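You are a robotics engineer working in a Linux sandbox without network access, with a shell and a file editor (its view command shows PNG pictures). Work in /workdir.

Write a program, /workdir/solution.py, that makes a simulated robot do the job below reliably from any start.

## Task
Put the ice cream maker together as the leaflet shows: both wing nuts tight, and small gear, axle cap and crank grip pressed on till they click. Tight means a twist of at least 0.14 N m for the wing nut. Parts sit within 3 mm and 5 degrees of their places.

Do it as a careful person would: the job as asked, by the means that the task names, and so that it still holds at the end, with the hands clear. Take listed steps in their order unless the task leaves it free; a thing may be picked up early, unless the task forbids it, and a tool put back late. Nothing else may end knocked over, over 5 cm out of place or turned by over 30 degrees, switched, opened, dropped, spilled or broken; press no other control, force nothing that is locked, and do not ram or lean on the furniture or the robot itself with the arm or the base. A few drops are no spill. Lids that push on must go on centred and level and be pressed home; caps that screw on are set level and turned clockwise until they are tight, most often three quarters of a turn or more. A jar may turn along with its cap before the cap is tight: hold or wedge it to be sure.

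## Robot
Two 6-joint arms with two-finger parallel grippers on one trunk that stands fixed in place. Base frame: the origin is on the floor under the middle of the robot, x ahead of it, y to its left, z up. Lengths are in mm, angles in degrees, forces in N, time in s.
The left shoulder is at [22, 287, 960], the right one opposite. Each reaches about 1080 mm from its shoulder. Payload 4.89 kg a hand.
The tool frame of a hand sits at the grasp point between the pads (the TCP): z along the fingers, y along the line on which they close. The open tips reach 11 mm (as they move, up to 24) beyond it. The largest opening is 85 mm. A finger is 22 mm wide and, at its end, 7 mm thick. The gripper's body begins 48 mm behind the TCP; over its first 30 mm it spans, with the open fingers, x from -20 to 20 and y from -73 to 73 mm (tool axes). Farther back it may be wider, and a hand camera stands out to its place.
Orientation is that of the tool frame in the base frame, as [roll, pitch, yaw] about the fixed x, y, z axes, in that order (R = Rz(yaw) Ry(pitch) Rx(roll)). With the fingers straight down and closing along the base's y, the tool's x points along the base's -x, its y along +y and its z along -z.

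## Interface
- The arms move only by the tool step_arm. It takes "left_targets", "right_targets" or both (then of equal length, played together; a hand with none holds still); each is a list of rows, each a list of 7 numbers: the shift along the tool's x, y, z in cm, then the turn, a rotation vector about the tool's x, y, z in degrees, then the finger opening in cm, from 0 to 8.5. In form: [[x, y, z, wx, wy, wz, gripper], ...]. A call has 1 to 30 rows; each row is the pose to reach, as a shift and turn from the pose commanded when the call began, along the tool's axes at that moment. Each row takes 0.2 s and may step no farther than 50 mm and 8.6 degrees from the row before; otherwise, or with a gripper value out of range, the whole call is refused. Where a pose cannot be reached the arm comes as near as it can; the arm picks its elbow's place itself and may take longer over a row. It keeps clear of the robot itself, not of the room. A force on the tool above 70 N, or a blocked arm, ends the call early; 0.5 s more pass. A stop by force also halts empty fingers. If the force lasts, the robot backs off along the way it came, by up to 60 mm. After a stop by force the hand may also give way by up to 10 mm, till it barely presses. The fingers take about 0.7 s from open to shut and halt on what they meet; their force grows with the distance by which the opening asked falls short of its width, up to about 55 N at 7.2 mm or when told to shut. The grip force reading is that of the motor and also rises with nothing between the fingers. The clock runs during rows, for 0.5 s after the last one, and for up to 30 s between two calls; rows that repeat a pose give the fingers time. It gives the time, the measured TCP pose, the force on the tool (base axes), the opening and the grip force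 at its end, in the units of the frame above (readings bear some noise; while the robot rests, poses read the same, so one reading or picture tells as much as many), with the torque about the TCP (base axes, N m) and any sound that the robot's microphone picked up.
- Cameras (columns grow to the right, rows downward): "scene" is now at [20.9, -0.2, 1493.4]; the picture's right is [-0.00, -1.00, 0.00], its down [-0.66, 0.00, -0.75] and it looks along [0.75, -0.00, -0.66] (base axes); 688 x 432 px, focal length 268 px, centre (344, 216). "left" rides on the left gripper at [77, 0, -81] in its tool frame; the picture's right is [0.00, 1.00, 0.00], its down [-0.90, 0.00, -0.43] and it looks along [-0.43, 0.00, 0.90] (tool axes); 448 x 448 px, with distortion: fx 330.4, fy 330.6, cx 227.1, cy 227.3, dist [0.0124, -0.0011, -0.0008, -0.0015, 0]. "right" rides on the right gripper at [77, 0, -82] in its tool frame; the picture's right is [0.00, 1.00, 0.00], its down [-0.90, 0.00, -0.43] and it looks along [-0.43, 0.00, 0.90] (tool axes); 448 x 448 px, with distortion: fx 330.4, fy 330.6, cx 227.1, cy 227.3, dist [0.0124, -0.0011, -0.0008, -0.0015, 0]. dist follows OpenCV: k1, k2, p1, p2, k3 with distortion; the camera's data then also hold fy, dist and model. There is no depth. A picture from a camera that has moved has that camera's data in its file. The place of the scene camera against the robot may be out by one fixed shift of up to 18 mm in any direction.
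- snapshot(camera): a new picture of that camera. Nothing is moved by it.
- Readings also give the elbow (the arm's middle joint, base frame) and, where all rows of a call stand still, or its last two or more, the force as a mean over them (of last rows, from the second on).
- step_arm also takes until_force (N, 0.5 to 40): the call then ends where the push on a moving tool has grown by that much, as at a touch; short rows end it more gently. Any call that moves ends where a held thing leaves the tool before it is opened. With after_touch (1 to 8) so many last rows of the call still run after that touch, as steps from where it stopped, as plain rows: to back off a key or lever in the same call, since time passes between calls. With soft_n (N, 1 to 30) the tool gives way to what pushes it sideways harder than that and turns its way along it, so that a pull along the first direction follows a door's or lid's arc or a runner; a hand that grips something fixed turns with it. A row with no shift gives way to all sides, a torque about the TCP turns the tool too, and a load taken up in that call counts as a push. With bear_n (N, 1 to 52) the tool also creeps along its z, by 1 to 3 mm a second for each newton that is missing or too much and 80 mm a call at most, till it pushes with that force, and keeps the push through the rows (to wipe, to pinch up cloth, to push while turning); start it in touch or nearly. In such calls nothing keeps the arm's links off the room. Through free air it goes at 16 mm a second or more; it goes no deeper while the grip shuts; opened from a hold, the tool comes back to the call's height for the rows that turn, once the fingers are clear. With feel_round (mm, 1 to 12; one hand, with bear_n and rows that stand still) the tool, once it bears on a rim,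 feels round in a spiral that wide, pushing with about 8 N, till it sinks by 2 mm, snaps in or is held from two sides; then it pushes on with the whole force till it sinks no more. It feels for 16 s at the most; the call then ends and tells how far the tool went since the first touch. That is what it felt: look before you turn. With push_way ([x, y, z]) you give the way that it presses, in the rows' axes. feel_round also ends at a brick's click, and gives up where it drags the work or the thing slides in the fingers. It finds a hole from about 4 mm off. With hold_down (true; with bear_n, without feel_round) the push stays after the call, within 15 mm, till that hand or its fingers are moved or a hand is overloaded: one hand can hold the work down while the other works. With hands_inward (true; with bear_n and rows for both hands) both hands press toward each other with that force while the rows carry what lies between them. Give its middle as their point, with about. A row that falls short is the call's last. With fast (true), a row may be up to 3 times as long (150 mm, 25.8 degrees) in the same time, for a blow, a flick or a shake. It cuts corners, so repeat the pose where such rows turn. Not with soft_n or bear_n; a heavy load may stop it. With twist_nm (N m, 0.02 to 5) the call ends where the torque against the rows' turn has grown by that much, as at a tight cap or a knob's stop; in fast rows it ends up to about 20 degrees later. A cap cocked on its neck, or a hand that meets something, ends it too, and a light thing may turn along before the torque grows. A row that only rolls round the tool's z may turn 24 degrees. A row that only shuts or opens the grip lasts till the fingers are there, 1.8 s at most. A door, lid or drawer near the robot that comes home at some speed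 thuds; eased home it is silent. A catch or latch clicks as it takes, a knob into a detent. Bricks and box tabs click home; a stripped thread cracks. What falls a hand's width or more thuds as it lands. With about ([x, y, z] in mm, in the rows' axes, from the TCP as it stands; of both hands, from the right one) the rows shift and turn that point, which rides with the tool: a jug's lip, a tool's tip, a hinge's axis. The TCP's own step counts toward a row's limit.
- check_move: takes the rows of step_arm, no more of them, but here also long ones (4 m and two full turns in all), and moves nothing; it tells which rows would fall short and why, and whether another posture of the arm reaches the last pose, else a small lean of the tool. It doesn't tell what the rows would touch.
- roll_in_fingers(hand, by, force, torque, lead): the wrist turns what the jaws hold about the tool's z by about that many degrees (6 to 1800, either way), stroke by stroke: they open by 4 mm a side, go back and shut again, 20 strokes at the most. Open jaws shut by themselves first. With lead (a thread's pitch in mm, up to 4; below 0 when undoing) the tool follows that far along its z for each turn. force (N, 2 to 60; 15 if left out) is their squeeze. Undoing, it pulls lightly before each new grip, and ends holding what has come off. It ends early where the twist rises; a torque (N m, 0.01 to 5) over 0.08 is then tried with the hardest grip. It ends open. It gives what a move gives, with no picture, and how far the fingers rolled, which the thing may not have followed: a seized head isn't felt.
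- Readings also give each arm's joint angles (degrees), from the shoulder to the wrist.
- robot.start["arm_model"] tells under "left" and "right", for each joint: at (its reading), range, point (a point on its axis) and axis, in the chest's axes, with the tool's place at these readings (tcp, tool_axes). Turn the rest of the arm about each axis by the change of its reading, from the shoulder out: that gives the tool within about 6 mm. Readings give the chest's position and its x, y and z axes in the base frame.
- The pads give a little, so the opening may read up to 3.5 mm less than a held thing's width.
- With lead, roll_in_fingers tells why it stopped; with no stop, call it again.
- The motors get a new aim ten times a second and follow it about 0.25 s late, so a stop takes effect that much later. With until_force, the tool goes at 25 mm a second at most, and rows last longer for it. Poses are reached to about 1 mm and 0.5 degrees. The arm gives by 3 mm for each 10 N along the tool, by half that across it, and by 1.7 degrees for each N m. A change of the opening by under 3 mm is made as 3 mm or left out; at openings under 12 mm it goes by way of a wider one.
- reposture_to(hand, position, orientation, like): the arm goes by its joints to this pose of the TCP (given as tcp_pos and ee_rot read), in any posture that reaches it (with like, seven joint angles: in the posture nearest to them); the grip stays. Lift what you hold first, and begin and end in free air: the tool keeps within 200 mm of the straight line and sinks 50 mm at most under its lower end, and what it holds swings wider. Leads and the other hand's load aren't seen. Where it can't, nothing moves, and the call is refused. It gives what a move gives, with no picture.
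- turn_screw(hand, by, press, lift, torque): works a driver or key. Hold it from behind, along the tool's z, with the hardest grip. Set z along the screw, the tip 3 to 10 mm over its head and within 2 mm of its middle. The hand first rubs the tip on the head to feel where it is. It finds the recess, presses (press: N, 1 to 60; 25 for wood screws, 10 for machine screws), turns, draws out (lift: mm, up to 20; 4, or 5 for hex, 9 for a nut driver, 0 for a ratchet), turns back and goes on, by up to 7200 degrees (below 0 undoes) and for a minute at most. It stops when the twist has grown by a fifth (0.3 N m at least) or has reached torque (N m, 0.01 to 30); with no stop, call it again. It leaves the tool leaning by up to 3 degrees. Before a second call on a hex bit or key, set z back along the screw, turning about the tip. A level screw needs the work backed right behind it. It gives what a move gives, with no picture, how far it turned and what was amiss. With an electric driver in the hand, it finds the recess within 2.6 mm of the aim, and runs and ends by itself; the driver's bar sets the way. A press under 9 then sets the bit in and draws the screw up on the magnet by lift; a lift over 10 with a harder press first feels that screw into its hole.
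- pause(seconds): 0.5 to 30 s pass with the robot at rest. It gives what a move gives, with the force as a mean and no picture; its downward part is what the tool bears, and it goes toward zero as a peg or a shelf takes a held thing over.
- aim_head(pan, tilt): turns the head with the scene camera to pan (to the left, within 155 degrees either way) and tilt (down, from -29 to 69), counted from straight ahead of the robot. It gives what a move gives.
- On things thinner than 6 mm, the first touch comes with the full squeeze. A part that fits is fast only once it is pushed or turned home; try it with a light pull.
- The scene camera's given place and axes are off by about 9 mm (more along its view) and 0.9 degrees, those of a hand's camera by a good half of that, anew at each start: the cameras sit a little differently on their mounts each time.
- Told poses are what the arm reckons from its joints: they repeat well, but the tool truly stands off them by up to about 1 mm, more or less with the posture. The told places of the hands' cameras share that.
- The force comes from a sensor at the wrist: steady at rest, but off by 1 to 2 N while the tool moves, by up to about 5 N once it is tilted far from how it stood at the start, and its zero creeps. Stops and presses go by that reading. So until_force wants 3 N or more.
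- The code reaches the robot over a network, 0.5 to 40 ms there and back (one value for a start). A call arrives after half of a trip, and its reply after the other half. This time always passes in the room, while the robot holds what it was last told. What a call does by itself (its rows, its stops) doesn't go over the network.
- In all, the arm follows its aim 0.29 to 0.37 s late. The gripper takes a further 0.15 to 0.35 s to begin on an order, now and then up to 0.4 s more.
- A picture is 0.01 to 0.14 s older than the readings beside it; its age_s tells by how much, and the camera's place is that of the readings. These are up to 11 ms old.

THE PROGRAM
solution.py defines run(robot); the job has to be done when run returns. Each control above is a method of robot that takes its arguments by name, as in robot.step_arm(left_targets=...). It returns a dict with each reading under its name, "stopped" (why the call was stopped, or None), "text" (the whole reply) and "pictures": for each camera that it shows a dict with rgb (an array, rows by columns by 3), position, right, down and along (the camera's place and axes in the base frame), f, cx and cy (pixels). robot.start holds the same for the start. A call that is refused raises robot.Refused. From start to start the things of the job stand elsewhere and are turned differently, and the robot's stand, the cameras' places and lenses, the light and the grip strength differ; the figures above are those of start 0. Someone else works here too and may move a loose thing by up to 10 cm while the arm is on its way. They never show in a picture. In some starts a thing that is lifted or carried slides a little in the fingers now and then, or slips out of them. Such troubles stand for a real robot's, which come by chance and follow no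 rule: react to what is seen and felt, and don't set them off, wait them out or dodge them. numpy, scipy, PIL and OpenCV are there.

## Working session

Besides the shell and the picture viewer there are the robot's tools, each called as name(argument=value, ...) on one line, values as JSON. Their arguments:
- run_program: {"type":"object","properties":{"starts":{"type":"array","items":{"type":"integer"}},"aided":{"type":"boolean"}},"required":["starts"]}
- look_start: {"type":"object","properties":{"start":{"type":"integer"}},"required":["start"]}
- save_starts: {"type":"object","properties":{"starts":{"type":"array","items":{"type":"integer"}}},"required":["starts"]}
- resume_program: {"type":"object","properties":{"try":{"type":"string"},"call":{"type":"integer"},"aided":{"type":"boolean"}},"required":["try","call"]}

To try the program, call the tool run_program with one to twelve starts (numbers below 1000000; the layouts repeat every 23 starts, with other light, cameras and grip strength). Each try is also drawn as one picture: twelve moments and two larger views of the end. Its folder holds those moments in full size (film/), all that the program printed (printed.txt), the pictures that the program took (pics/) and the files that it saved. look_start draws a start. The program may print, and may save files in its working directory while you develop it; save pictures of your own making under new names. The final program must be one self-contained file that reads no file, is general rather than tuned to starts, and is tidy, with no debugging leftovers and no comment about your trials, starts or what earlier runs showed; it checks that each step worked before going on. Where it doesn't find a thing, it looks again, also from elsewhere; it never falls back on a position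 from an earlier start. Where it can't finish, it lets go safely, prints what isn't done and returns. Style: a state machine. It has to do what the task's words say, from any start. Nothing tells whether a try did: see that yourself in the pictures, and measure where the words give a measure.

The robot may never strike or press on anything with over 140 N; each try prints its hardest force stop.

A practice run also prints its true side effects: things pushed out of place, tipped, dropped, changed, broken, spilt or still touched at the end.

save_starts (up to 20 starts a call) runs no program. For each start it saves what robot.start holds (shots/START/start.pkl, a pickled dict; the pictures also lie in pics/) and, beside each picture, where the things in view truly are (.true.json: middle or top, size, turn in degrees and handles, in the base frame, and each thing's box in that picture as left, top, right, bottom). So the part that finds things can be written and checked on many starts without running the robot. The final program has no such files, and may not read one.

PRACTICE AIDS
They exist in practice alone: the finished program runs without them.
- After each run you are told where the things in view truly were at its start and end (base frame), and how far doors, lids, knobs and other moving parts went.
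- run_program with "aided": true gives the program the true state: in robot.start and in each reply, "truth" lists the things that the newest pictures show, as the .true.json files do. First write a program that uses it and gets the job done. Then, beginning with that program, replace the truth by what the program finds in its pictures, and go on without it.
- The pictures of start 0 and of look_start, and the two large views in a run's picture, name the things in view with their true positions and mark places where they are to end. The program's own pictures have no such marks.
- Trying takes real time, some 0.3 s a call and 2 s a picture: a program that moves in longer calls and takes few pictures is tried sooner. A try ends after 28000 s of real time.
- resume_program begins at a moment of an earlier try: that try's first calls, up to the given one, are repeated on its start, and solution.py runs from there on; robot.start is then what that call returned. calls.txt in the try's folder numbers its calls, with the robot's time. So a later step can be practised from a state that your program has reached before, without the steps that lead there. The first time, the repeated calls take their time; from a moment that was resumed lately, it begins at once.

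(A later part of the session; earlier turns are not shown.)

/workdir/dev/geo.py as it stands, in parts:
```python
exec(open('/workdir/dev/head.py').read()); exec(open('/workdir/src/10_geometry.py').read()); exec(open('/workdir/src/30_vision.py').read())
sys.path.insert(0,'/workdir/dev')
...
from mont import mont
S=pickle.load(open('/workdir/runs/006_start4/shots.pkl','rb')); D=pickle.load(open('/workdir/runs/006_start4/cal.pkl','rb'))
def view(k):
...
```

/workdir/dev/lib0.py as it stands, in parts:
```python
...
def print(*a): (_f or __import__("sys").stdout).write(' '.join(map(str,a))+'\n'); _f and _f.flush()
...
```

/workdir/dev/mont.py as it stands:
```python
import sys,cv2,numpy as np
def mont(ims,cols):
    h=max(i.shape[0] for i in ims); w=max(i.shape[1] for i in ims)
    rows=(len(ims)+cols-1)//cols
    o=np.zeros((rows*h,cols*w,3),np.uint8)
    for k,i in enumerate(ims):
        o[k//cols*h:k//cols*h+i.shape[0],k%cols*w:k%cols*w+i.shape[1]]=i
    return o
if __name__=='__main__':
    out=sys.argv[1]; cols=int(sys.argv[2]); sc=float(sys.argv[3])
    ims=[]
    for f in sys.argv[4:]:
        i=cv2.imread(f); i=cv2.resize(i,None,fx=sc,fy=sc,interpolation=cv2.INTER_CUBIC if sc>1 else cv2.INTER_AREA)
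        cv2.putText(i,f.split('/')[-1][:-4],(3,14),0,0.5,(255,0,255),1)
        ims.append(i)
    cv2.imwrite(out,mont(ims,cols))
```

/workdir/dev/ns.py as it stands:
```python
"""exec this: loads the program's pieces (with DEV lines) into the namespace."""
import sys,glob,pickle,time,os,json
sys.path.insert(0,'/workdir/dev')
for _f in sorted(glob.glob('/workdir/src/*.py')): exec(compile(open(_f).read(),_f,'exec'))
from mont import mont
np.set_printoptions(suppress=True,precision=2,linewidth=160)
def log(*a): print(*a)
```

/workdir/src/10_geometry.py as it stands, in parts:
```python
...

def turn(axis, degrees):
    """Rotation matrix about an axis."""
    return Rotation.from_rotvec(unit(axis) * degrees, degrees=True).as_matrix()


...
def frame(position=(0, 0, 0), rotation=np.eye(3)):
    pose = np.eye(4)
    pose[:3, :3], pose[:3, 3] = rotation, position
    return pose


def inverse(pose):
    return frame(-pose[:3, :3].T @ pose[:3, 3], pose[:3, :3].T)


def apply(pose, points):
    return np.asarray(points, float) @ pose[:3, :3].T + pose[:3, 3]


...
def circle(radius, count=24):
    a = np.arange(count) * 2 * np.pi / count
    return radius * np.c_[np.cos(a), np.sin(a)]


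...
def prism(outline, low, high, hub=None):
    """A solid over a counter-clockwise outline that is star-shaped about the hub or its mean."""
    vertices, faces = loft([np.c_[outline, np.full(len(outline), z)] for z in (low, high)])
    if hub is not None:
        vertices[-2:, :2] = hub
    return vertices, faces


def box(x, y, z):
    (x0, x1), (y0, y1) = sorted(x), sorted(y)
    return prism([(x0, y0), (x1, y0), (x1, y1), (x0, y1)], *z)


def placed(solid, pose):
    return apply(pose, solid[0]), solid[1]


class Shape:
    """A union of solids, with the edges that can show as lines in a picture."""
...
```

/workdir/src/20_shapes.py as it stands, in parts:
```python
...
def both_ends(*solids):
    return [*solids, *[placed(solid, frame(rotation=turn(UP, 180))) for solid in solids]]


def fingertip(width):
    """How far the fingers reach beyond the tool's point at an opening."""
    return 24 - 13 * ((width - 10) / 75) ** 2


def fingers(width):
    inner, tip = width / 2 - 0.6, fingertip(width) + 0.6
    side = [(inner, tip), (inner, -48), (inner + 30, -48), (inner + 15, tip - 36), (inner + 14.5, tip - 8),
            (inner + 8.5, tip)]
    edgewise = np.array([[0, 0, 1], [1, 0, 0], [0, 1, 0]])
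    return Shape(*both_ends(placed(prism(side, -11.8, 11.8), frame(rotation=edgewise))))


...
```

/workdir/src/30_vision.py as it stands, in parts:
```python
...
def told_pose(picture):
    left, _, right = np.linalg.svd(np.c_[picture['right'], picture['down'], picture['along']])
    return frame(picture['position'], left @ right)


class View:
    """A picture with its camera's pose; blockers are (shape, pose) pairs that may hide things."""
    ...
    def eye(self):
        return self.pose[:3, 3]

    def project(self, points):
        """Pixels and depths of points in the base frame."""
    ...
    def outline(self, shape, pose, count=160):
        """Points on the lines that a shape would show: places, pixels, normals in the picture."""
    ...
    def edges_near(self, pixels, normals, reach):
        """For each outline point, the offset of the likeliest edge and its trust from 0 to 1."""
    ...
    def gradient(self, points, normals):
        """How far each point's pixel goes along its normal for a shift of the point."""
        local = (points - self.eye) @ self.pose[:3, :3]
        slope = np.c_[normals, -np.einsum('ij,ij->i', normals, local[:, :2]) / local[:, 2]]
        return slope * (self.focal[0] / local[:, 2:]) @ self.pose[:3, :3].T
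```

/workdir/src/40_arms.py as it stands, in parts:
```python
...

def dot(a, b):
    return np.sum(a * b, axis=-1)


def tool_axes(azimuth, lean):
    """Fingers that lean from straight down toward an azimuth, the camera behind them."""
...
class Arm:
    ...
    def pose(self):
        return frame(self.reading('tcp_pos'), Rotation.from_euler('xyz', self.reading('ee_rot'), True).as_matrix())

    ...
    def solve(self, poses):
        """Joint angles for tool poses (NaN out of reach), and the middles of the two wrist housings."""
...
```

run_program(starts=[69,70,71,72,74,75,76,77,78,79,82,83], aided=true)

```text
start 69: the program ran to its end; ended at 61 s after 44 calls; force stops 0; side effects: none; picture: runs/018_start69/film.png
truly, at the start (base frame, mm): cream can middle [835.0, 101.0, 798.0], turned 164.0 degrees; dasher middle [725.0, 120.0, 820.0], turned -90.0 degrees; can cover middle [903.0, 271.0, 770.0], turned 144.0 degrees; gear bridge middle [934.0, -296.0, 781.0], turned -104.0 degrees; flanged bush middle [807.0, 339.0, 767.0], turned -130.0 degrees; wheel spacer middle [760.0, 231.0, 763.0], turned -123.0 degrees; crank wheel middle [730.0, -208.0, 774.0], turned 116.0 degrees; wing nut middle [963.0, 86.0, 757.0], turned -134.0 degrees; wing nut middle [671.0, 358.0, 766.0], turned 107.0 degrees; small gear middle [776.0, -403.0, 764.0], turned -1.0 degrees; axle cap middle [676.0, -308.0, 767.0], turned -26.0 degrees; crank grip middle [729.0, -387.0, 770.0], turned -90.0 degrees; ice cream maker tub middle [840.0, -50.0, 824.0], turned -90.0 degrees; ice cream maker work board middle [790.0, -50.0, 774.0], turned -90.0 degrees
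truly, at the end (base frame, mm): cream can middle [835.0, 101.0, 798.0], turned 164.0 degrees; dasher middle [725.0, 120.0, 820.0], turned -90.0 degrees; can cover middle [903.0, 271.0, 770.0], turned 144.0 degrees; gear bridge middle [934.0, -296.0, 781.0], turned -104.0 degrees; flanged bush middle [807.0, 339.0, 767.0], turned -130.0 degrees; wheel spacer middle [760.0, 231.0, 763.0], turned -123.0 degrees; crank wheel middle [730.0, -208.0, 774.0], turned 116.0 degrees; wing nut middle [671.0, 358.0, 766.0], turned 107.0 degrees; small gear middle [776.0, -403.0, 764.0], turned -1.0 degrees; axle cap middle [676.0, -308.0, 767.0], turned -26.0 degrees; crank grip middle [729.0, -387.0, 770.0], turned -90.0 degrees; ice cream maker work board middle [790.0, -50.0, 774.0], turned -90.0 degrees; ice cream maker tub middle [840.0, -50.0, 824.0], turned -90.0 degrees; kitchen scale middle [1000.0, -655.0, 769.0], turned -90.0 degrees
truly, parts that move: salad spinner crank turns from 0 (shut) to 360 (open) degrees: 0 at the start, 0 to 0 on the way, 0 at the end; kitchen scale tare button slides from 0 (shut) to 2 (open) mm: -0 at the start, -0 to -0 on the way, -0 at the end

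start 70: the program ran to its end; ended at 60 s after 42 calls; force stops 0; side effects: none; picture: runs/018_start70/film.png
truly, at the start (base frame, mm): cream can middle [811.0, 177.0, 798.0], turned 73.0 degrees; dasher middle [725.0, 170.0, 820.0], turned -90.0 degrees; can cover middle [718.0, 411.0, 770.0], turned 102.0 degrees; gear bridge middle [890.0, -309.0, 782.0], turned -33.0 degrees; flanged bush middle [869.0, 402.0, 767.0], turned -23.0 degrees; wheel spacer middle [742.0, 280.0, 763.0], turned -176.0 degrees; crank wheel middle [690.0, -46.0, 774.0], turned 83.0 degrees; wing nut middle [693.0, 73.0, 766.0], turned -154.0 degrees; wing nut middle [651.0, 323.0, 766.0], turned -54.0 degrees; small gear middle [745.0, -290.0, 764.0], turned -90.0 degrees; axle cap middle [680.0, -285.0, 767.0], turned -90.0 degrees; crank grip middle [734.0, -227.0, 770.0], turned -55.0 degrees; ice cream maker work board middle [790.0, 0.0, 774.0], turned -90.0 degrees; ice cream maker tub middle [840.0, 0.0, 824.0], turned -90.0 degrees
truly, at the end (base frame, mm): cream can middle [811.0, 177.0, 798.0], turned 73.0 degrees; dasher middle [725.0, 170.0, 820.0], turned -90.0 degrees; can cover middle [718.0, 411.0, 770.0], turned 102.0 degrees; gear bridge middle [890.0, -309.0, 782.0], turned -33.0 degrees; flanged bush middle [869.0, 402.0, 767.0], turned -23.0 degrees; wheel spacer middle [742.0, 280.0, 763.0], turned -176.0 degrees; crank wheel middle [690.0, -46.0, 774.0], turned 83.0 degrees; wing nut middle [651.0, 323.0, 766.0], turned -54.0 degrees; small gear middle [745.0, -290.0, 764.0], turned -90.0 degrees; axle cap middle [680.0, -285.0, 767.0], turned -90.0 degrees; crank grip middle [734.0, -227.0, 770.0], turned -55.0 degrees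; ice cream maker work board middle [790.0, 0.0, 774.0], turned -90.0 degrees; ice cream maker tub middle [840.0, 0.0, 824.0], turned -90.0 degrees
truly, parts that move: kitchen scale tare button slides from 0 (shut) to 2 (open) mm: -0 at the start, -0 to -0 on the way, -0 at the end

start 71: the program ran to its end; ended at 59 s after 42 calls; force stops 0; side effects: none; picture: runs/018_start71/film.png
truly, at the start (base frame, mm): cream can middle [920.0, 70.0, 798.0], turned -90.0 degrees; dasher middle [775.0, 70.0, 820.0], turned -90.0 degrees; can cover middle [920.0, 190.0, 770.0], turned -90.0 degrees; gear bridge middle [931.0, -355.0, 786.0], turned 103.0 degrees; flanged bush middle [897.0, 278.0, 767.0], turned -171.0 degrees; wheel spacer middle [800.0, 315.0, 763.0], turned 24.0 degrees; crank wheel middle [765.0, -280.0, 774.0], turned -90.0 degrees; wing nut middle [730.0, 109.0, 766.0], turned -151.0 degrees; wing nut middle [664.0, 291.0, 756.0], turned 34.0 degrees; small gear middle [812.0, -361.0, 764.0], turned -62.0 degrees; axle cap middle [730.0, -385.0, 767.0], turned -90.0 degrees; crank grip middle [760.0, -455.0, 777.0], turned -90.0 degrees
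truly, at the end (base frame, mm): cream can middle [920.0, 70.0, 798.0], turned -90.0 degrees; dasher middle [775.0, 70.0, 820.0], turned -90.0 degrees; can cover middle [920.0, 190.0, 770.0], turned -90.0 degrees; gear bridge middle [931.0, -355.0, 786.0], turned 103.0 degrees; flanged bush middle [897.0, 278.0, 767.0], turned -171.0 degrees; wheel spacer middle [800.0, 315.0, 763.0], turned 24.0 degrees; crank wheel middle [765.0, -280.0, 774.0], turned -90.0 degrees; wing nut middle [730.0, 109.0, 766.0], turned -151.0 degrees; wing nut middle [664.0, 291.0, 756.0], turned 34.0 degrees; small gear middle [812.0, -361.0, 764.0], turned -62.0 degrees; axle cap middle [730.0, -385.0, 767.0], turned -90.0 degrees; crank grip middle [760.0, -455.0, 777.0], turned -90.0 degrees; drying arm middle [817.0, -345.0, 521.0], turned 0.0 degrees; ice cream maker work board middle [840.0, -100.0, 774.0], turned -90.0 degrees; kitchen scale middle [1050.0, -705.0, 769.0], turned -90.0 degrees; ice cream maker tub middle [890.0, -100.0, 824.0], turned -90.0 degrees

start 72: the program ran to its end; ended at 74 s after 50 calls; force stops 0; side effects: none; picture: runs/018_start72/film.png
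truly, at the start (base frame, mm): cream can middle [920.0, 120.0, 798.0], turned -90.0 degrees; dasher middle [775.0, 120.0, 820.0], turned -90.0 degrees; can cover middle [920.0, 240.0, 770.0], turned -90.0 degrees; gear bridge middle [947.0, -342.0, 782.0], turned -152.0 degrees; flanged bush middle [812.0, 394.0, 761.0], turned 2.0 degrees; wheel spacer middle [897.0, 345.0, 763.0], turned 112.0 degrees; crank wheel middle [751.0, -245.0, 774.0], turned 61.0 degrees; wing nut middle [739.0, 96.0, 766.0], turned -25.0 degrees; wing nut middle [680.0, 163.0, 759.0], turned 117.0 degrees; small gear middle [888.0, -433.0, 764.0], turned -129.0 degrees; axle cap middle [730.0, -335.0, 767.0], turned -90.0 degrees; crank grip middle [764.0, -394.0, 770.0], turned -54.0 degrees; ice cream maker work board middle [840.0, -50.0, 774.0], turned -90.0 degrees; ice cream maker tub middle [890.0, -50.0, 824.0], turned -90.0 degrees
truly, at the end (base frame, mm): cream can middle [920.0, 120.0, 798.0], turned -90.0 degrees; dasher middle [775.0, 120.0, 820.0], turned -90.0 degrees; can cover middle [920.0, 240.0, 770.0], turned -90.0 degrees; gear bridge middle [947.0, -342.0, 782.0], turned -152.0 degrees; flanged bush middle [812.0, 394.0, 761.0], turned 2.0 degrees; wheel spacer middle [897.0, 345.0, 763.0], turned 112.0 degrees; crank wheel middle [751.0, -245.0, 774.0], turned 61.0 degrees; wing nut middle [739.0, 96.0, 766.0], turned -25.0 degrees; wing nut middle [680.0, 163.0, 759.0], turned 117.0 degrees; small gear middle [888.0, -433.0, 764.0], turned -129.0 degrees; axle cap middle [730.0, -335.0, 767.0], turned -90.0 degrees; crank grip middle [764.0, -394.0, 770.0], turned -54.0 degrees; drying arm middle [817.0, -295.0, 521.0], turned 0.0 degrees; ice cream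 maker work board middle [840.0, -50.0, 774.0], turned -90.0 degrees; ice cream maker tub middle [890.0, -50.0, 824.0], turned -90.0 degrees; kitchen scale middle [1050.0, -655.0, 769.0], turned -90.0 degrees
truly, parts that move: salad spinner crank turns from 0 (shut) to 360 (open) degrees: 0 at the start, 0 to 0 on the way, 0 at the end

start 74: the program ran to its end; ended at 58 s after 42 calls; force stops 0; side effects: none; picture: runs/018_start74/film.png
truly, at the start (base frame, mm): cream can middle [832.0, 148.0, 798.0], turned -19.0 degrees; dasher middle [725.0, 120.0, 820.0], turned -90.0 degrees; can cover middle [877.0, 336.0, 770.0], turned -125.0 degrees; gear bridge middle [864.0, -255.0, 787.0], turned 94.0 degrees; flanged bush middle [752.0, 207.0, 767.0], turned -7.0 degrees; wheel spacer middle [783.0, 328.0, 763.0], turned -114.0 degrees; crank wheel middle [715.0, -230.0, 774.0], turned -90.0 degrees; wing nut middle [734.0, 32.0, 766.0], turned -137.0 degrees; wing nut middle [628.0, 213.0, 761.0], turned 8.0 degrees; small gear middle [873.0, -385.0, 764.0], turned -138.0 degrees; axle cap middle [665.0, -328.0, 767.0], turned -73.0 degrees; crank grip middle [690.0, -407.0, 770.0], turned 89.0 degrees; ice cream maker work board middle [790.0, -50.0, 774.0], turned -90.0 degrees; ice cream maker tub middle [840.0, -50.0, 824.0], turned -90.0 degrees
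truly, at the end (base frame, mm): cream can middle [832.0, 148.0, 798.0], turned -19.0 degrees; dasher middle [725.0, 120.0, 820.0], turned -90.0 degrees; can cover middle [877.0, 336.0, 770.0], turned -125.0 degrees; gear bridge middle [864.0, -255.0, 787.0], turned 94.0 degrees; flanged bush middle [752.0, 207.0, 767.0], turned -7.0 degrees; wheel spacer middle [783.0, 328.0, 763.0], turned -114.0 degrees; crank wheel middle [715.0, -230.0, 774.0], turned -90.0 degrees; wing nut middle [734.0, 32.0, 766.0], turned -137.0 degrees; wing nut middle [628.0, 213.0, 761.0], turned 8.0 degrees; small gear middle [873.0, -385.0, 764.0], turned -138.0 degrees; axle cap middle [665.0, -328.0, 767.0], turned -73.0 degrees; crank grip middle [690.0, -407.0, 770.0], turned 89.0 degrees; ice cream maker work board middle [790.0, -50.0, 774.0], turned -90.0 degrees; ice cream maker tub middle [840.0, -50.0, 824.0], turned -90.0 degrees; kitchen scale middle [1000.0, -655.0, 769.0], turned -90.0 degrees
truly, parts that move: salad spinner crank turns from 0 (shut) to 360 (open) degrees: 0 at the start, 0 to 0 on the way, 0 at the end; kitchen scale tare button slides from 0 (shut) to 2 (open) mm: -0 at the start, -0 to -0 on the way, -0 at the end

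start 75: the program ran to its end; ended at 58 s after 40 calls; force stops 0; side effects: none; picture: runs/018_start75/film.png
truly, at the start (base frame, mm): cream can middle [891.0, 204.0, 798.0], turned -166.0 degrees; dasher middle [775.0, 220.0, 820.0], turned -90.0 degrees; can cover middle [916.0, 435.0, 770.0], turned -130.0 degrees; gear bridge middle [911.0, -180.0, 786.0], turned -90.0 degrees; flanged bush middle [905.0, 318.0, 767.0], turned -40.0 degrees; wheel spacer middle [815.0, 415.0, 763.0], turned 12.0 degrees; crank wheel middle [793.0, -104.0, 774.0], turned -16.0 degrees; wing nut middle [964.0, 334.0, 766.0], turned -177.0 degrees; wing nut middle [680.0, 407.0, 757.0], turned -96.0 degrees; small gear middle [841.0, -326.0, 764.0], turned -1.0 degrees; axle cap middle [710.0, -273.0, 767.0], turned -19.0 degrees; crank grip middle [781.0, -202.0, 770.0], turned 18.0 degrees; ice cream maker work board middle [840.0, 50.0, 774.0], turned -90.0 degrees; ice cream maker tub middle [890.0, 50.0, 824.0], turned -90.0 degrees
truly, at the end (base frame, mm): cream can middle [891.0, 204.0, 798.0], turned -166.0 degrees; dasher middle [775.0, 220.0, 820.0], turned -90.0 degrees; can cover middle [916.0, 435.0, 770.0], turned -130.0 degrees; gear bridge middle [911.0, -180.0, 786.0], turned -90.0 degrees; flanged bush middle [905.0, 318.0, 767.0], turned -40.0 degrees; wheel spacer middle [815.0, 415.0, 763.0], turned 12.0 degrees; crank wheel middle [793.0, -104.0, 774.0], turned -16.0 degrees; wing nut middle [680.0, 407.0, 757.0], turned -96.0 degrees; small gear middle [841.0, -326.0, 764.0], turned -1.0 degrees; axle cap middle [710.0, -273.0, 767.0], turned -19.0 degrees; crank grip middle [781.0, -202.0, 770.0], turned 18.0 degrees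; ice cream maker work board middle [840.0, 50.0, 774.0], turned -90.0 degrees; ice cream maker tub middle [890.0, 50.0, 824.0], turned -90.0 degrees; drying arm middle [817.0, -195.0, 521.0], turned 0.0 degrees; kitchen scale middle [1050.0, -555.0, 769.0], turned -90.0 degrees

start 76: the program ran to its end; ended at 67 s after 46 calls; force stops 0; side effects: none; picture: runs/018_start76/film.png
truly, at the start (base frame, mm): cream can middle [899.0, 158.0, 798.0], turned -24.0 degrees; dasher middle [725.0, 170.0, 820.0], turned -90.0 degrees; can cover middle [892.0, 381.0, 770.0], turned -101.0 degrees; gear bridge middle [852.0, -286.0, 786.0], turned 56.0 degrees; flanged bush middle [805.0, 441.0, 758.0], turned -104.0 degrees; wheel spacer middle [711.0, 389.0, 763.0], turned 123.0 degrees; crank wheel middle [680.0, -126.0, 774.0], turned -17.0 degrees; wing nut middle [954.0, 276.0, 757.0], turned 122.0 degrees; wing nut middle [628.0, 244.0, 761.0], turned -173.0 degrees; small gear middle [745.0, -290.0, 764.0], turned -90.0 degrees; axle cap middle [680.0, -285.0, 767.0], turned -90.0 degrees; crank grip middle [730.0, -368.0, 770.0], turned -32.0 degrees; ice cream maker work board middle [790.0, 0.0, 774.0], turned -90.0 degrees; ice cream maker tub middle [840.0, 0.0, 824.0], turned -90.0 degrees
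truly, at the end (base frame, mm): cream can middle [899.0, 158.0, 798.0], turned -24.0 degrees; dasher middle [725.0, 170.0, 820.0], turned -90.0 degrees; can cover middle [892.0, 381.0, 770.0], turned -101.0 degrees; gear bridge middle [852.0, -286.0, 786.0], turned 56.0 degrees; flanged bush middle [805.0, 441.0, 758.0], turned -104.0 degrees; wheel spacer middle [711.0, 389.0, 763.0], turned 123.0 degrees; crank wheel middle [680.0, -126.0, 774.0], turned -17.0 degrees; wing nut middle [954.0, 276.0, 757.0], turned 122.0 degrees; wing nut middle [628.0, 244.0, 761.0], turned -173.0 degrees; small gear middle [745.0, -290.0, 764.0], turned -90.0 degrees; axle cap middle [680.0, -285.0, 767.0], turned -90.0 degrees; crank grip middle [730.0, -368.0, 770.0], turned -32.0 degrees; kitchen scale middle [1000.0, -605.0, 769.0], turned -90.0 degrees; ice cream maker work board middle [790.0, 0.0, 774.0], turned -90.0 degrees; ice cream maker tub middle [840.0, 0.0, 824.0], turned -90.0 degrees

start 77: the program ran to its end; ended at 69 s after 46 calls; force stops 0; side effects: none; picture: runs/018_start77/film.png
truly, at the start (base frame, mm): cream can middle [964.0, 231.0, 798.0], turned 69.0 degrees; dasher middle [775.0, 220.0, 820.0], turned -90.0 degrees; can cover middle [827.0, 473.0, 769.0], turned 179.0 degrees; gear bridge middle [952.0, -245.0, 781.0], turned -163.0 degrees; flanged bush middle [887.0, 338.0, 767.0], turned -13.0 degrees; wheel spacer middle [931.0, 379.0, 763.0], turned 44.0 degrees; crank wheel middle [738.0, -1.0, 774.0], turned 121.0 degrees; wing nut middle [826.0, 204.0, 766.0], turned -111.0 degrees; wing nut middle [681.0, 417.0, 758.0], turned -80.0 degrees; small gear middle [887.0, -332.0, 764.0], turned 109.0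 degrees; axle cap middle [714.0, -216.0, 767.0], turned -14.0 degrees; crank grip middle [771.0, -268.0, 770.0], turned -46.0 degrees
truly, at the end (base frame, mm): cream can middle [964.0, 231.0, 798.0], turned 69.0 degrees; dasher middle [775.0, 220.0, 820.0], turned -90.0 degrees; can cover middle [827.0, 473.0, 769.0], turned 179.0 degrees; gear bridge middle [952.0, -245.0, 781.0], turned -163.0 degrees; flanged bush middle [887.0, 338.0, 767.0], turned -13.0 degrees; crank wheel middle [738.0, -1.0, 774.0], turned 121.0 degrees; wing nut middle [681.0, 417.0, 758.0], turned -80.0 degrees; small gear middle [887.0, -332.0, 764.0], turned 109.0 degrees; axle cap middle [714.0, -216.0, 767.0], turned -14.0 degrees; crank grip middle [771.0, -268.0, 770.0], turned -46.0 degrees; ice cream maker work board middle [840.0, 50.0, 774.0], turned -90.0 degrees; drying arm middle [817.0, -195.0, 521.0], turned 0.0 degrees; ice cream maker tub middle [890.0, 50.0, 824.0], turned -90.0 degrees; kitchen scale middle [1050.0, -555.0, 769.0], turned -90.0 degrees

start 78: the program ran to its end; ended at 60 s after 42 calls; force stops 0; side effects: none; picture: runs/018_start78/film.png
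truly, at the start (base frame, mm): cream can middle [812.0, 108.0, 798.0], turned -102.0 degrees; dasher middle [725.0, 120.0, 820.0], turned -90.0 degrees; can cover middle [891.0, 293.0, 770.0], turned 45.0 degrees; gear bridge middle [880.0, -256.0, 787.0], turned -145.0 degrees; flanged bush middle [770.0, 268.0, 767.0], turned 149.0 degrees; wheel spacer middle [721.0, 397.0, 754.0], turned 13.0 degrees; crank wheel middle [686.0, -204.0, 774.0], turned -99.0 degrees; wing nut middle [920.0, 157.0, 766.0], turned -173.0 degrees; wing nut middle [674.0, 335.0, 766.0], turned -63.0 degrees; small gear middle [777.0, -402.0, 764.0], turned 116.0 degrees; axle cap middle [680.0, -335.0, 767.0], turned -90.0 degrees; crank grip middle [728.0, -325.0, 770.0], turned 30.0 degrees; ice cream maker work board middle [790.0, -50.0, 774.0], turned -90.0 degrees; ice cream maker tub middle [840.0, -50.0, 824.0], turned -90.0 degrees
truly, at the end (base frame, mm): cream can middle [812.0, 108.0, 798.0], turned -102.0 degrees; dasher middle [725.0, 120.0, 820.0], turned -90.0 degrees; can cover middle [891.0, 293.0, 770.0], turned 45.0 degrees; gear bridge middle [880.0, -256.0, 787.0], turned -145.0 degrees; flanged bush middle [770.0, 268.0, 767.0], turned 149.0 degrees; wheel spacer middle [721.0, 397.0, 754.0], turned 13.0 degrees; crank wheel middle [686.0, -204.0, 774.0], turned -99.0 degrees; wing nut middle [920.0, 157.0, 766.0], turned -173.0 degrees; wing nut middle [674.0, 335.0, 766.0], turned -63.0 degrees; small gear middle [777.0, -402.0, 764.0], turned 116.0 degrees; axle cap middle [680.0, -335.0, 767.0], turned -90.0 degrees; crank grip middle [728.0, -325.0, 770.0], turned 30.0 degrees; ice cream maker work board middle [790.0, -50.0, 774.0], turned -90.0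 degrees; ice cream maker tub middle [840.0, -50.0, 824.0], turned -90.0 degrees; kitchen scale middle [1000.0, -655.0, 769.0], turned -90.0 degrees

start 79: the program ran to its end; ended at 67 s after 46 calls; force stops 0; side effects: none; picture: runs/018_start79/film.png
truly, at the start (base frame, mm): cream can middle [932.0, 305.0, 798.0], turned -83.0 degrees; dasher middle [725.0, 270.0, 820.0], turned -90.0 degrees; can cover middle [852.0, 484.0, 770.0], turned -10.0 degrees; gear bridge middle [887.0, -142.0, 786.0], turned -25.0 degrees; flanged bush middle [867.0, 394.0, 767.0], turned -61.0 degrees; wheel spacer middle [756.0, 476.0, 763.0], turned -176.0 degrees; crank wheel middle [694.0, -38.0, 774.0], turned -105.0 degrees; wing nut middle [950.0, 393.0, 757.0], turned -17.0 degrees; wing nut middle [651.0, 443.0, 766.0], turned 83.0 degrees; small gear middle [840.0, -271.0, 764.0], turned -18.0 degrees; axle cap middle [666.0, -124.0, 767.0], turned -35.0 degrees; crank grip middle [709.0, -221.0, 770.0], turned -94.0 degrees; ice cream maker tub middle [840.0, 100.0, 824.0], turned -90.0 degrees; ice cream maker work board middle [790.0, 100.0, 774.0], turned -90.0 degrees
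truly, at the end (base frame, mm): cream can middle [932.0, 305.0, 798.0], turned -83.0 degrees; dasher middle [725.0, 270.0, 820.0], turned -90.0 degrees; can cover middle [852.0, 484.0, 770.0], turned -10.0 degrees; gear bridge middle [887.0, -142.0, 786.0], turned -25.0 degrees; flanged bush middle [867.0, 394.0, 767.0], turned -61.0 degrees; wheel spacer middle [756.0, 476.0, 763.0], turned -176.0 degrees; crank wheel middle [694.0, -38.0, 774.0], turned -105.0 degrees; wing nut middle [950.0, 393.0, 757.0], turned -17.0 degrees; wing nut middle [651.0, 443.0, 766.0], turned 83.0 degrees; small gear middle [840.0, -271.0, 764.0], turned -18.0 degrees; axle cap middle [666.0, -124.0, 767.0], turned -35.0 degrees; crank grip middle [709.0, -221.0, 770.0], turned -94.0 degrees; ice cream maker work board middle [790.0, 100.0, 774.0], turned -90.0 degrees; ice cream maker tub middle [840.0, 100.0, 824.0], turned -90.0 degrees; kitchen scale middle [1000.0, -505.0, 769.0], turned -90.0 degrees

start 82: the program ran to its end; ended at 57 s after 42 calls; force stops 0; side effects: none; picture: runs/018_start82/film.png
truly, at the start (base frame, mm): cream can middle [938.0, 321.0, 798.0], turned 114.0 degrees; dasher middle [725.0, 270.0, 820.0], turned -90.0 degrees; can cover middle [865.0, 501.0, 770.0], turned 92.0 degrees; gear bridge middle [824.0, -231.0, 783.0], turned 88.0 degrees; flanged bush middle [739.0, 403.0, 767.0], turned -73.0 degrees; wheel spacer middle [788.0, 532.0, 754.0], turned 66.0 degrees; crank wheel middle [691.0, -83.0, 774.0], turned 141.0 degrees; wing nut middle [688.0, 308.0, 766.0], turned -164.0 degrees; wing nut middle [655.0, 424.0, 766.0], turned 140.0 degrees; small gear middle [944.0, -167.0, 763.0], turned -5.0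 degrees; axle cap middle [680.0, -185.0, 767.0], turned -90.0 degrees; crank grip middle [689.0, 23.0, 770.0], turned 35.0 degrees; ice cream maker work board middle [790.0, 100.0, 774.0], turned -90.0 degrees; ice cream maker tub middle [840.0, 100.0, 824.0], turned -90.0 degrees
truly, at the end (base frame, mm): cream can middle [938.0, 321.0, 798.0], turned 114.0 degrees; dasher middle [725.0, 270.0, 820.0], turned -90.0 degrees; can cover middle [865.0, 501.0, 770.0], turned 92.0 degrees; gear bridge middle [824.0, -231.0, 783.0], turned 88.0 degrees; flanged bush middle [739.0, 403.0, 767.0], turned -73.0 degrees; wheel spacer middle [788.0, 532.0, 754.0], turned 66.0 degrees; crank wheel middle [691.0, -83.0, 774.0], turned 141.0 degrees; wing nut middle [688.0, 308.0, 766.0], turned -164.0 degrees; wing nut middle [655.0, 424.0, 766.0], turned 140.0 degrees; small gear middle [944.0, -167.0, 763.0], turned -5.0 degrees; axle cap middle [680.0, -185.0, 767.0], turned -90.0 degrees; crank grip middle [689.0, 23.0, 770.0], turned 35.0 degrees; ice cream maker work board middle [790.0, 100.0, 774.0], turned -90.0 degrees; ice cream maker tub middle [840.0, 100.0, 824.0], turned -90.0 degrees
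truly, parts that move: salad spinner crank turns from 0 (shut) to 360 (open) degrees: 0 at the start, 0 to 0 on the way, 0 at the end

start 83: the program ran to its end; ended at 57 s after 42 calls; force stops 0; side effects: none; picture: runs/018_start83/film.png
truly, at the start (base frame, mm): cream can middle [870.0, 270.0, 798.0], turned -90.0 degrees; dasher middle [725.0, 270.0, 820.0], turned -90.0 degrees; can cover middle [846.0, 401.0, 770.0], turned 92.0 degrees; gear bridge middle [896.0, -142.0, 786.0], turned -76.0 degrees; flanged bush middle [835.0, 478.0, 767.0], turned 86.0 degrees; wheel spacer middle [759.0, 417.0, 763.0], turned 139.0 degrees; crank wheel middle [688.0, -155.0, 774.0], turned 114.0 degrees; wing nut middle [729.0, 344.0, 766.0], turned 71.0 degrees; wing nut middle [628.0, 328.0, 760.0], turned 144.0 degrees; small gear middle [778.0, -266.0, 764.0], turned -33.0 degrees; axle cap middle [736.0, 155.0, 767.0], turned -20.0 degrees; crank grip middle [710.0, -255.0, 777.0], turned -90.0 degrees; ice cream maker work board middle [790.0, 100.0, 774.0], turned -90.0 degrees; ice cream maker tub middle [840.0, 100.0, 824.0], turned -90.0 degrees
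truly, at the end (base frame, mm): cream can middle [870.0, 270.0, 798.0], turned -90.0 degrees; dasher middle [725.0, 270.0, 820.0], turned -90.0 degrees; can cover middle [846.0, 401.0, 770.0], turned 92.0 degrees; gear bridge middle [896.0, -142.0, 786.0], turned -76.0 degrees; flanged bush middle [835.0, 478.0, 767.0], turned 86.0 degrees; wheel spacer middle [759.0, 417.0, 763.0], turned 139.0 degrees; crank wheel middle [688.0, -155.0, 774.0], turned 114.0 degrees; wing nut middle [729.0, 344.0, 766.0], turned 71.0 degrees; wing nut middle [628.0, 328.0, 760.0], turned 144.0 degrees; small gear middle [778.0, -266.0, 764.0], turned -33.0 degrees; axle cap middle [736.0, 155.0, 767.0], turned -20.0 degrees; crank grip middle [710.0, -255.0, 777.0], turned -90.0 degrees; kitchen scale middle [1000.0, -505.0, 769.0], turned -90.0 degrees; ice cream maker work board middle [790.0, 100.0, 774.0], turned -90.0 degrees; ice cream maker tub middle [840.0, 100.0, 824.0], turned -90.0 degrees
```

```bash
cd /workdir
cat >> src/30_vision.py <<'E'


def calibrate(views):
    """How a camera truly sits against its told pose, from features that its pictures share."""
    sift, matcher = cv2.SIFT_create(1500, contrastThreshold=0.015, enable_precise_upscale=True), cv2.BFMatcher()
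    features = []
    for view in views:
        spots, looks = sift.detectAndCompute(cv2.cvtColor(view.picture['rgb'], cv2.COLOR_RGB2GRAY), None)
        if len(spots) > 10:
            features.append((told_pose(view.picture), view.rays([spot.pt for spot in spots]), looks))
    pairs = []
    for (one, rays, looks), (other, other_rays, other_looks) in itertools.combinations(features, 2):
        found = [(a.queryIdx, a.trainIdx) for a, b in matcher.knnMatch(looks, other_looks, k=2)
                 if a.distance < 0.75 * b.distance]
        if len(found) > 5 and np.linalg.norm(one[:3, 3] - other[:3, 3]) > 30:
            here, there = np.transpose(found)
            pairs.append((one, other, rays[here], other_rays[there]))

    def correction(numbers):
        return frame(numbers[:3], Rotation.from_rotvec(numbers[3:], degrees=True).as_matrix())

    def misses(numbers):
        result, change = [numbers / (10, 10, 10, 1, 1, 1)], correction(numbers)
        for one, other, rays, other_rays in pairs:
            one, other = one @ change, other @ change
            a, b = rays @ one[:3, :3].T, other_rays @ other[:3, :3].T
            planes = np.cross(other[:3, 3] - one[:3, 3], [a, b])
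            result.append(views[0].focal[0] * dot(planes[0], b) / np.sqrt(dot(planes, planes).sum(axis=0)))
        return np.concatenate(result)

    numbers = np.zeros(6)
    for scale in (4, 1.5, 0.5):
        numbers = least_squares(misses, numbers, loss='cauchy', f_scale=scale).x
    log('calibrate', numbers.round(2), int((abs(misses(numbers)) < 0.7).sum()), len(misses(numbers)))  #DEV
    return correction(numbers)
E
python - <<'E'
s=open('/workdir/src/40_arms.py').read()
d='''def dot(a, b):
    return np.sum(a * b, axis=-1)


'''
s=s.replace(d,''); open('/workdir/src/40_arms.py','w').write(s)
s=open('/workdir/src/10_geometry.py').read()
s=s.replace('def turn(axis',d+'def turn(axis'); open('/workdir/src/10_geometry.py','w').write(s)
E
cat > dev/data.py <<'E'
"""exec after ns.py: access to the collected survey runs."""
RUNS=sorted(glob.glob('/workdir/runs/018_start*'))+sorted(glob.glob('/workdir/runs/017_start*'))
def load(run):
    S=pickle.load(open(run+'/shots.pkl','rb')); V=[]
    for s in S:
        v=View(s,told_pose(s),[(fingers(s['width']),s['tool'])]); v.cam=s['cam']; v.tag=s['tag']; v.tool=s['tool']; V.append(v)
    f=run+'/cal2.pkl'
    if not os.path.exists(f): pickle.dump({h:calibrate([v for v in V if v.cam==h and v.tag=='survey']) for h in('left','right')},open(f,'wb'))
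    C=pickle.load(open(f,'rb'))
    for v in V: v.pose=v.pose@C[v.cam]
    T={}
    for s in S:
        for t in s['truth'] or []:
            k=t['name'].split()[-1]
            if k=='nut': k=([k for k in T if 'nut' in k and np.linalg.norm(np.subtract(T[k]['centre'],t['centre']))<25]+['nut%d'%sum('nut' in k for k in T)])[0]
            T[k]=t
    return V,T
def draw(v,items,size=300,pad=8):
    P=[v.outline(sh,po,900)[1] for sh,po in items]; P=np.vstack(P)
    if not len(P): return np.zeros((size,size,3),np.uint8)
    c=(P.min(0)+P.max(0))/2; r=(P.max(0)-P.min(0)).max()/2+pad; sc=size/2/r
    M=np.array([[-sc,0,size/2+sc*c[0]],[0,-sc,size/2+sc*c[1]]])
    im=cv2.warpAffine(np.ascontiguousarray(v.picture['rgb'][...,::-1]),M,(size,size),flags=cv2.INTER_CUBIC)
    for p in P@M[:,:2].T+M[:,2]: cv2.circle(im,tuple(np.round(p).astype(int)),1 if sc>2.5 else 0,(255,0,255),-1)
    return im
E
cat > /tmp/t.py <<'E'
exec(open('/workdir/dev/ns.py').read()); exec(open('/workdir/dev/data.py').read())
ims=[]
for run in RUNS:
    t=time.time(); V,T=load(run); print(run[-7:],round(time.time()-t,1))
    for h in('left','right'):
        vs=[v for v in V if v.cam==h and v.tag=='survey']
        med=np.median([v.rgb for v in vs],0); v=vs[0]
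        w=v.picture['width']; row=[]
        for sg in(1,-1):
            c=v.project(apply(v.tool,[11,sg*w/2,fingertip(w)]))[0]; sc=6
            M=np.array([[sc,0,50-sc*c[0]],[0,sc,50-sc*c[1]]]); im=cv2.warpAffine(med[...,::-1].astype(np.uint8).copy(),M,(100,100),flags=cv2.INTER_CUBIC)
            cv2.drawMarker(im,(50,50),(255,0,255),0,10); row.append(im)
        ims.append(np.hstack(row))
cv2.imwrite('dev/m.png',mont(ims,6))
E
python /tmp/t.py
```

```text
calibrate [ 2.51  3.58 -8.19 -0.26 -0.08 -0.52] 157 1118
calibrate [-1.12 -3.4  -9.5  -0.19  0.3   0.11] 299 1419
start69 1.4
calibrate [-3.23  0.81 -1.   -0.3  -0.23  0.05] 190 1134
calibrate [-0.72  3.9  -0.71  0.13 -0.12  0.34] 281 1214
start70 1.3
calibrate [-4.06  2.02 -2.88  0.1   0.32 -0.3 ] 172 1261
calibrate [ 0.29 -0.43 -1.34  0.17 -0.15  0.53] 328 1468
start71 1.4
calibrate [-7.55 -0.76 -8.57  0.64  0.59  0.19] 174 983
calibrate [ 2.73 -1.89 -8.24  0.39  0.12  0.05] 312 1209
start72 1.3
calibrate [ 4.23 -1.63 -1.57 -0.14  0.34  0.65] 190 1296
calibrate [-2.03  2.85 -5.01 -0.02  0.19 -0.  ] 337 1390
start74 1.6
calibrate [ 3.58  5.33 -9.96 -0.48 -0.79 -0.3 ] 234 1257
calibrate [-0.59 -1.02 -3.12 -0.18 -0.34 -0.08] 238 1217
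start75 1.3
calibrate [-5.16 -2.66 -6.09 -0.43  0.2  -0.04] 101 667
calibrate [-0.31 -2.49 -4.2  -0.14 -0.17 -0.01] 243 1386
start76 1.3
calibrate [-3.52 -4.55 -5.96 -0.29  0.16  0.28] 226 1006
calibrate [-1.44  2.28 -6.72  0.42  0.17 -0.02] 225 1412
start77 1.3
calibrate [ 3.22 -3.06  5.78 -0.52  0.05  0.61] 174 1074
calibrate [-3.8  -3.49  5.47 -0.27  0.25  0.19] 164 744
start78 1.4
calibrate [10.97  2.62 -2.29  0.22 -1.2   0.29] 108 918
calibrate [-7.5   4.15 22.37  0.97  0.85 -0.44] 206 859
start79 1.1
calibrate [ 5.47  2.81 -1.95 -0.75  0.37 -0.43] 119 1085
calibrate [-7.29  9.74  1.64  0.93  1.71  0.43] 175 1315
start82 1.3
calibrate [-2.21  1.54  4.04 -0.25 -0.17  0.52] 199 1123
calibrate [ 2.32  0.05  8.83  0.16 -0.   -0.26] 241 919
start83 1.3
calibrate [-3.12  0.18  4.13  0.18 -0.46 -0.23] 165 919
calibrate [-4.6   2.47 -0.13  0.42 -0.67  0.16] 248 1058
start46 1.2
calibrate [-0.43  0.57 -0.83  0.02 -0.44  0.05] 165 1043
calibrate [ 2.55  0.74 -1.92 -0.    0.45  0.11] 152 973
start48 1.3
calibrate [-3.31 -1.19 -4.53  0.09  0.66 -0.27] 170 1052
calibrate [-4.65  1.3   6.92 -0.7  -0.17 -0.22] 264 1325
start54 1.2
```

View /workdir/dev/m.png

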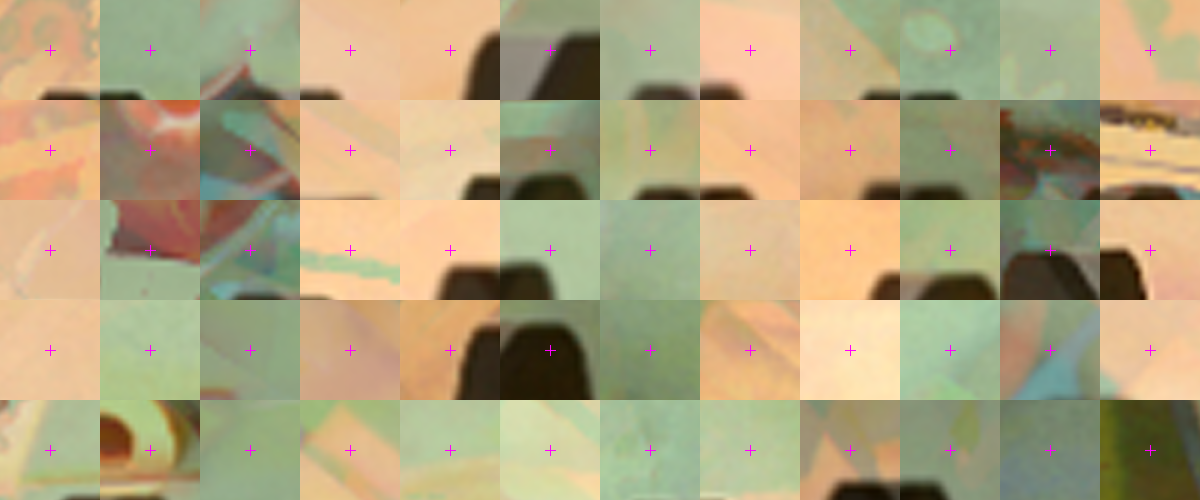

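```bash
cd /workdir && cat > /tmp/t.py <<'E'
exec(open('/workdir/dev/ns.py').read())
S=pickle.load(open('/workdir/runs/006_start4/shots.pkl','rb')); D=pickle.load(open('/workdir/runs/006_start4/cal.pkl','rb')); print(D)
ims=[]
for h in('left','right'):
    ss=[s for s in S if s['cam']==h and s['width']>84]
    st=np.array([s['rgb'] for s in ss],np.float32); im=np.log(st+8).mean(0); im=((im-im.min())/(im.max()-im.min())*255).astype(np.uint8)
    im=cv2.resize(im[::-1,::-1,::-1][:180],None,fx=3.5,fy=3.5,interpolation=cv2.INTER_CUBIC); ims.append(im)
cv2.imwrite('dev/m.png',mont(ims,1))
E
python /tmp/t.py
```

```text
{'left': array([-0.88,  0.38, -3.88, -0.42,  0.45, -0.12]), 'right': array([ 1.55,  0.54, -0.53,  0.11,  0.22,  0.01])}
```

View /workdir/dev/m.png

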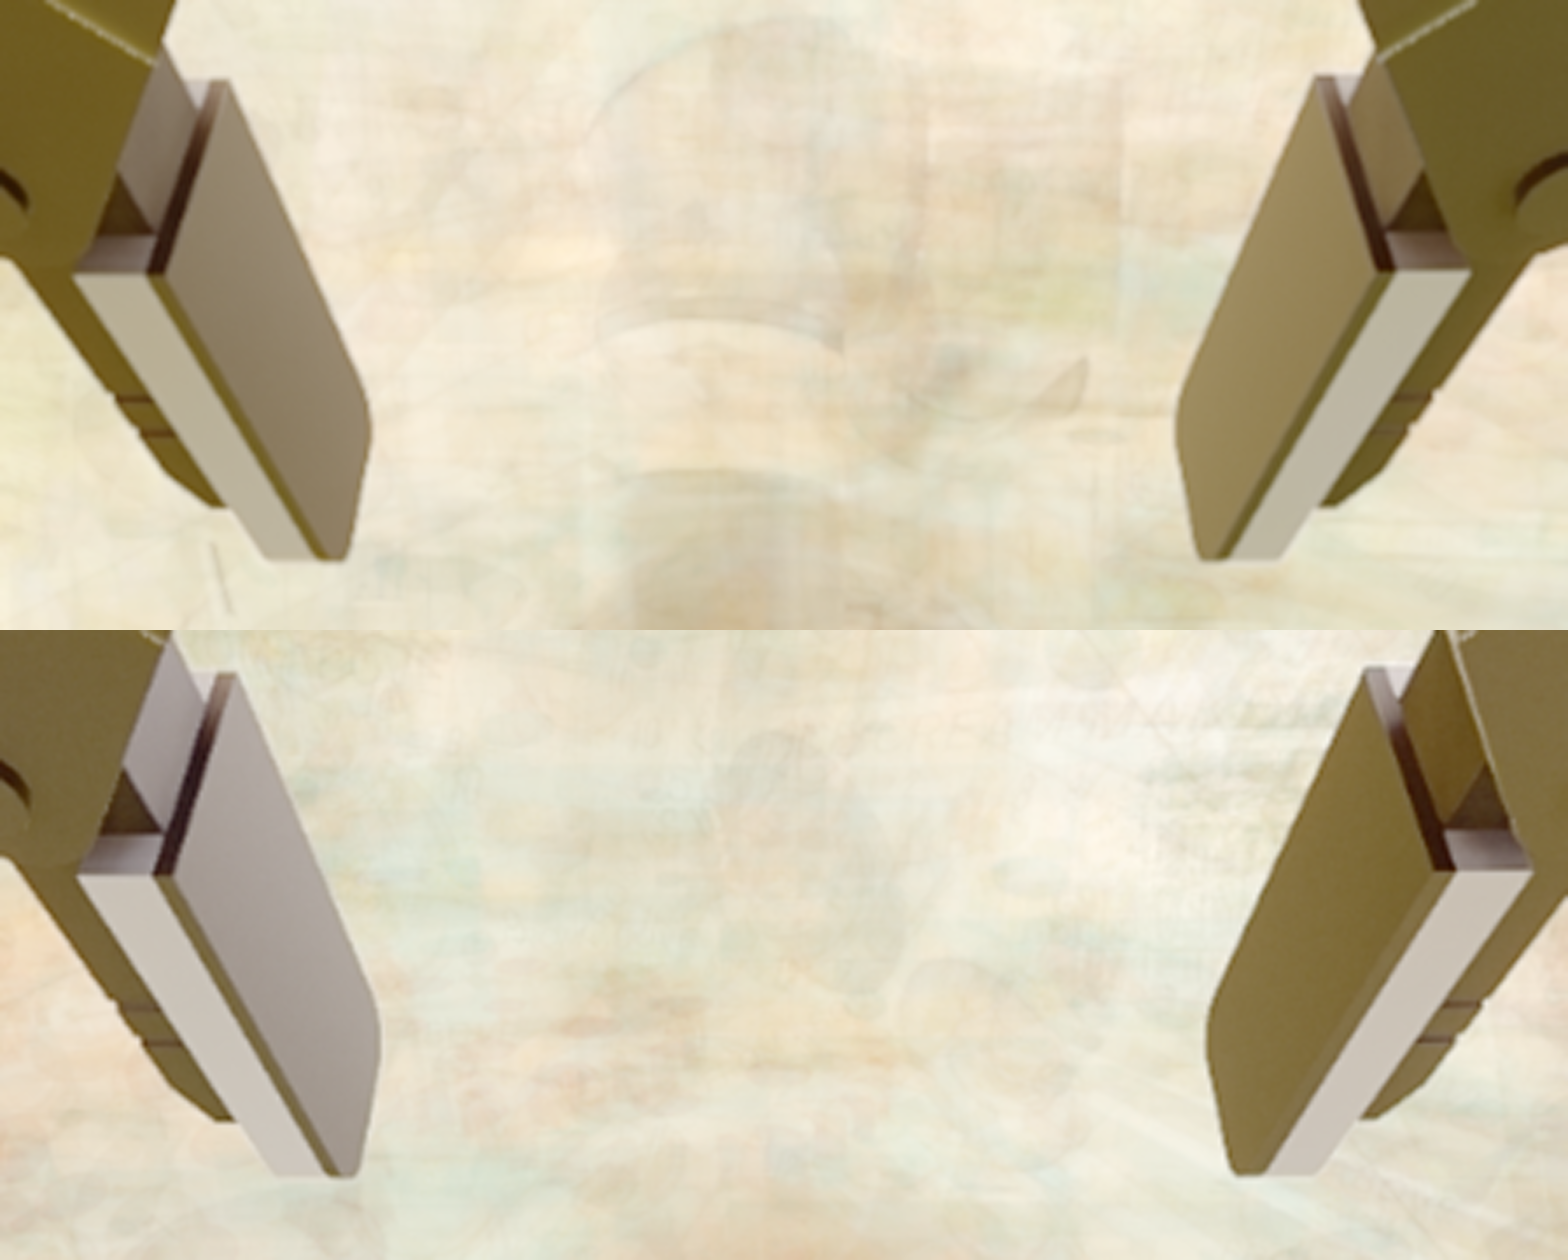

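```bash
cd /workdir && cat > /tmp/t.py <<'E'
exec(open('/workdir/dev/ns.py').read()); exec(open('/workdir/dev/data.py').read())
S=pickle.load(open('/workdir/runs/006_start4/shots.pkl','rb')); D=pickle.load(open('/workdir/runs/006_start4/cal.pkl','rb'))
EDGE=np.array([[1,0,0],[0,0,-1],[0,1,0.]])
def pads(hw,tip,back,r,inner,outer):
    a=np.radians([0,30,60,90]); c=np.c_[hw-r+r*np.cos(a),tip-r+r*np.sin(a)]
    o=np.vstack([[(hw,back)],c,c[::-1]*(-1,1),[(-hw,back)]])
    return Shape(*both_ends(placed(prism(o,inner,outer),frame(rotation=EDGE))))
def meanview(ss,pose):
    im=np.exp(np.log(np.array([s['rgb'] for s in ss],np.float32)+8).mean(0))-8
    return View(dict(ss[0],rgb=np.clip(255*(im/255).clip(0)**0.6,0,255).astype(np.uint8)),pose)
V=[]
for h in('left','right'):
    ss=[s for s in S if s['cam']==h and s['width']>84]
    M=[inverse(frame(s['p'],s['R']))@told_pose(s) for s in ss]
    m=frame(np.mean([x[:3,3] for x in M],0),Rotation.from_matrix([x[:3,:3] for x in M]).mean().as_matrix()); print(m.round(4),np.std([x[:3,3] for x in M],0),np.mean([s['width'] for s in ss]))
    V.append(meanview(ss,m@frame(D[h][:3],Rotation.from_rotvec(D[h][3:],degrees=True).as_matrix())))
rib=Shape(*both_ends(box((-7.5,7.5),(50,60),(-40,5)),box((-20,20),(50.5,75),(-60,-24))))
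for vs in ([V[0]],[V[1]],V):
  par=dict(hw=11,tip=11,back=-26.5,r=3,inner=42.6,outer=50); pose=np.eye(4); free=list(par)
  for reach in (8,6,4,3,2,2):
    sh=pads(**par); A=[];b=[];W=[]
    dV=[(pads(**{**par,k:par[k]+0.01}).vertices-sh.vertices)/0.01 for k in free]
    for v in vs:
        v.blockers=[(rib,np.eye(4))]
        X,px,n=v.outline(sh,pose,600); off,tr=v.edges_near(px,n,reach); g=v.gradient(X,n)
        a,c=sh.vertices[sh.edges.T]; d=c-a
        t=np.clip(((X[:,None]-a)*d).sum(2)/(d*d).sum(1),0,1); e=np.argmin(np.linalg.norm(X[:,None]-a-t[...,None]*d,axis=2),1); t=t[np.arange(len(e)),e][:,None]
        A.append(np.column_stack([((q[sh.edges[e,0]]*(1-t)+q[sh.edges[e,1]]*t)*g).sum(1) for q in dV]));b.append(off);W.append(tr)
    A,b,W=np.vstack(A),np.concatenate(b),np.concatenate(W); x=np.zeros(A.shape[1])
    for it in range(6):
        w=W/(1+((b-A@x)/(reach/4))**2); x=np.linalg.solve(A.T@(A*w[:,None])+np.eye(len(x)),A.T@(w*b))
    for k,dx in zip(free,x): par[k]+=dx
  print({k:round(float(v),2) for k,v in par.items()},np.median(abs(b-A@x)))
ims=[]
for v in V:
    im=cv2.resize(v.picture['rgb'][::-1,::-1,::-1][:180],None,fx=3,fy=3,interpolation=cv2.INTER_CUBIC)
    for p in v.outline(pads(**par),pose,600)[1]: cv2.circle(im,tuple(np.round((447-p)*3+1).astype(int)),1,(255,0,255),-1)
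    ims.append(im)
cv2.imwrite('dev/m.png',mont(ims,1))
E
python /tmp/t.py
```

```text
[[ -0.    -0.9   -0.43  77.04]
 [  1.    -0.     0.    -0.04]
 [ -0.    -0.43   0.9  -81.71]
 [  0.     0.     0.     1.  ]] [0.15 0.21 0.17] 85.2085714285714
[[  0.    -0.9   -0.43  77.19]
 [  1.     0.    -0.     0.18]
 [  0.    -0.43   0.9  -81.93]
 [  0.     0.     0.     1.  ]] [0.3  0.3  0.18] 85.19999999999997
{'hw': 11.84, 'tip': 11.78, 'back': -26.48, 'r': 9.26, 'inner': 43.38, 'outer': 48.79} 0.5930773855018795
{'hw': 10.93, 'tip': 10.45, 'back': -26.91, 'r': 5.26, 'inner': 42.74, 'outer': 49.31} 0.21199177486762663
{'hw': 12.06, 'tip': 11.68, 'back': -26.19, 'r': 9.25, 'inner': 43.29, 'outer': 48.52} 0.35043635918453986
```

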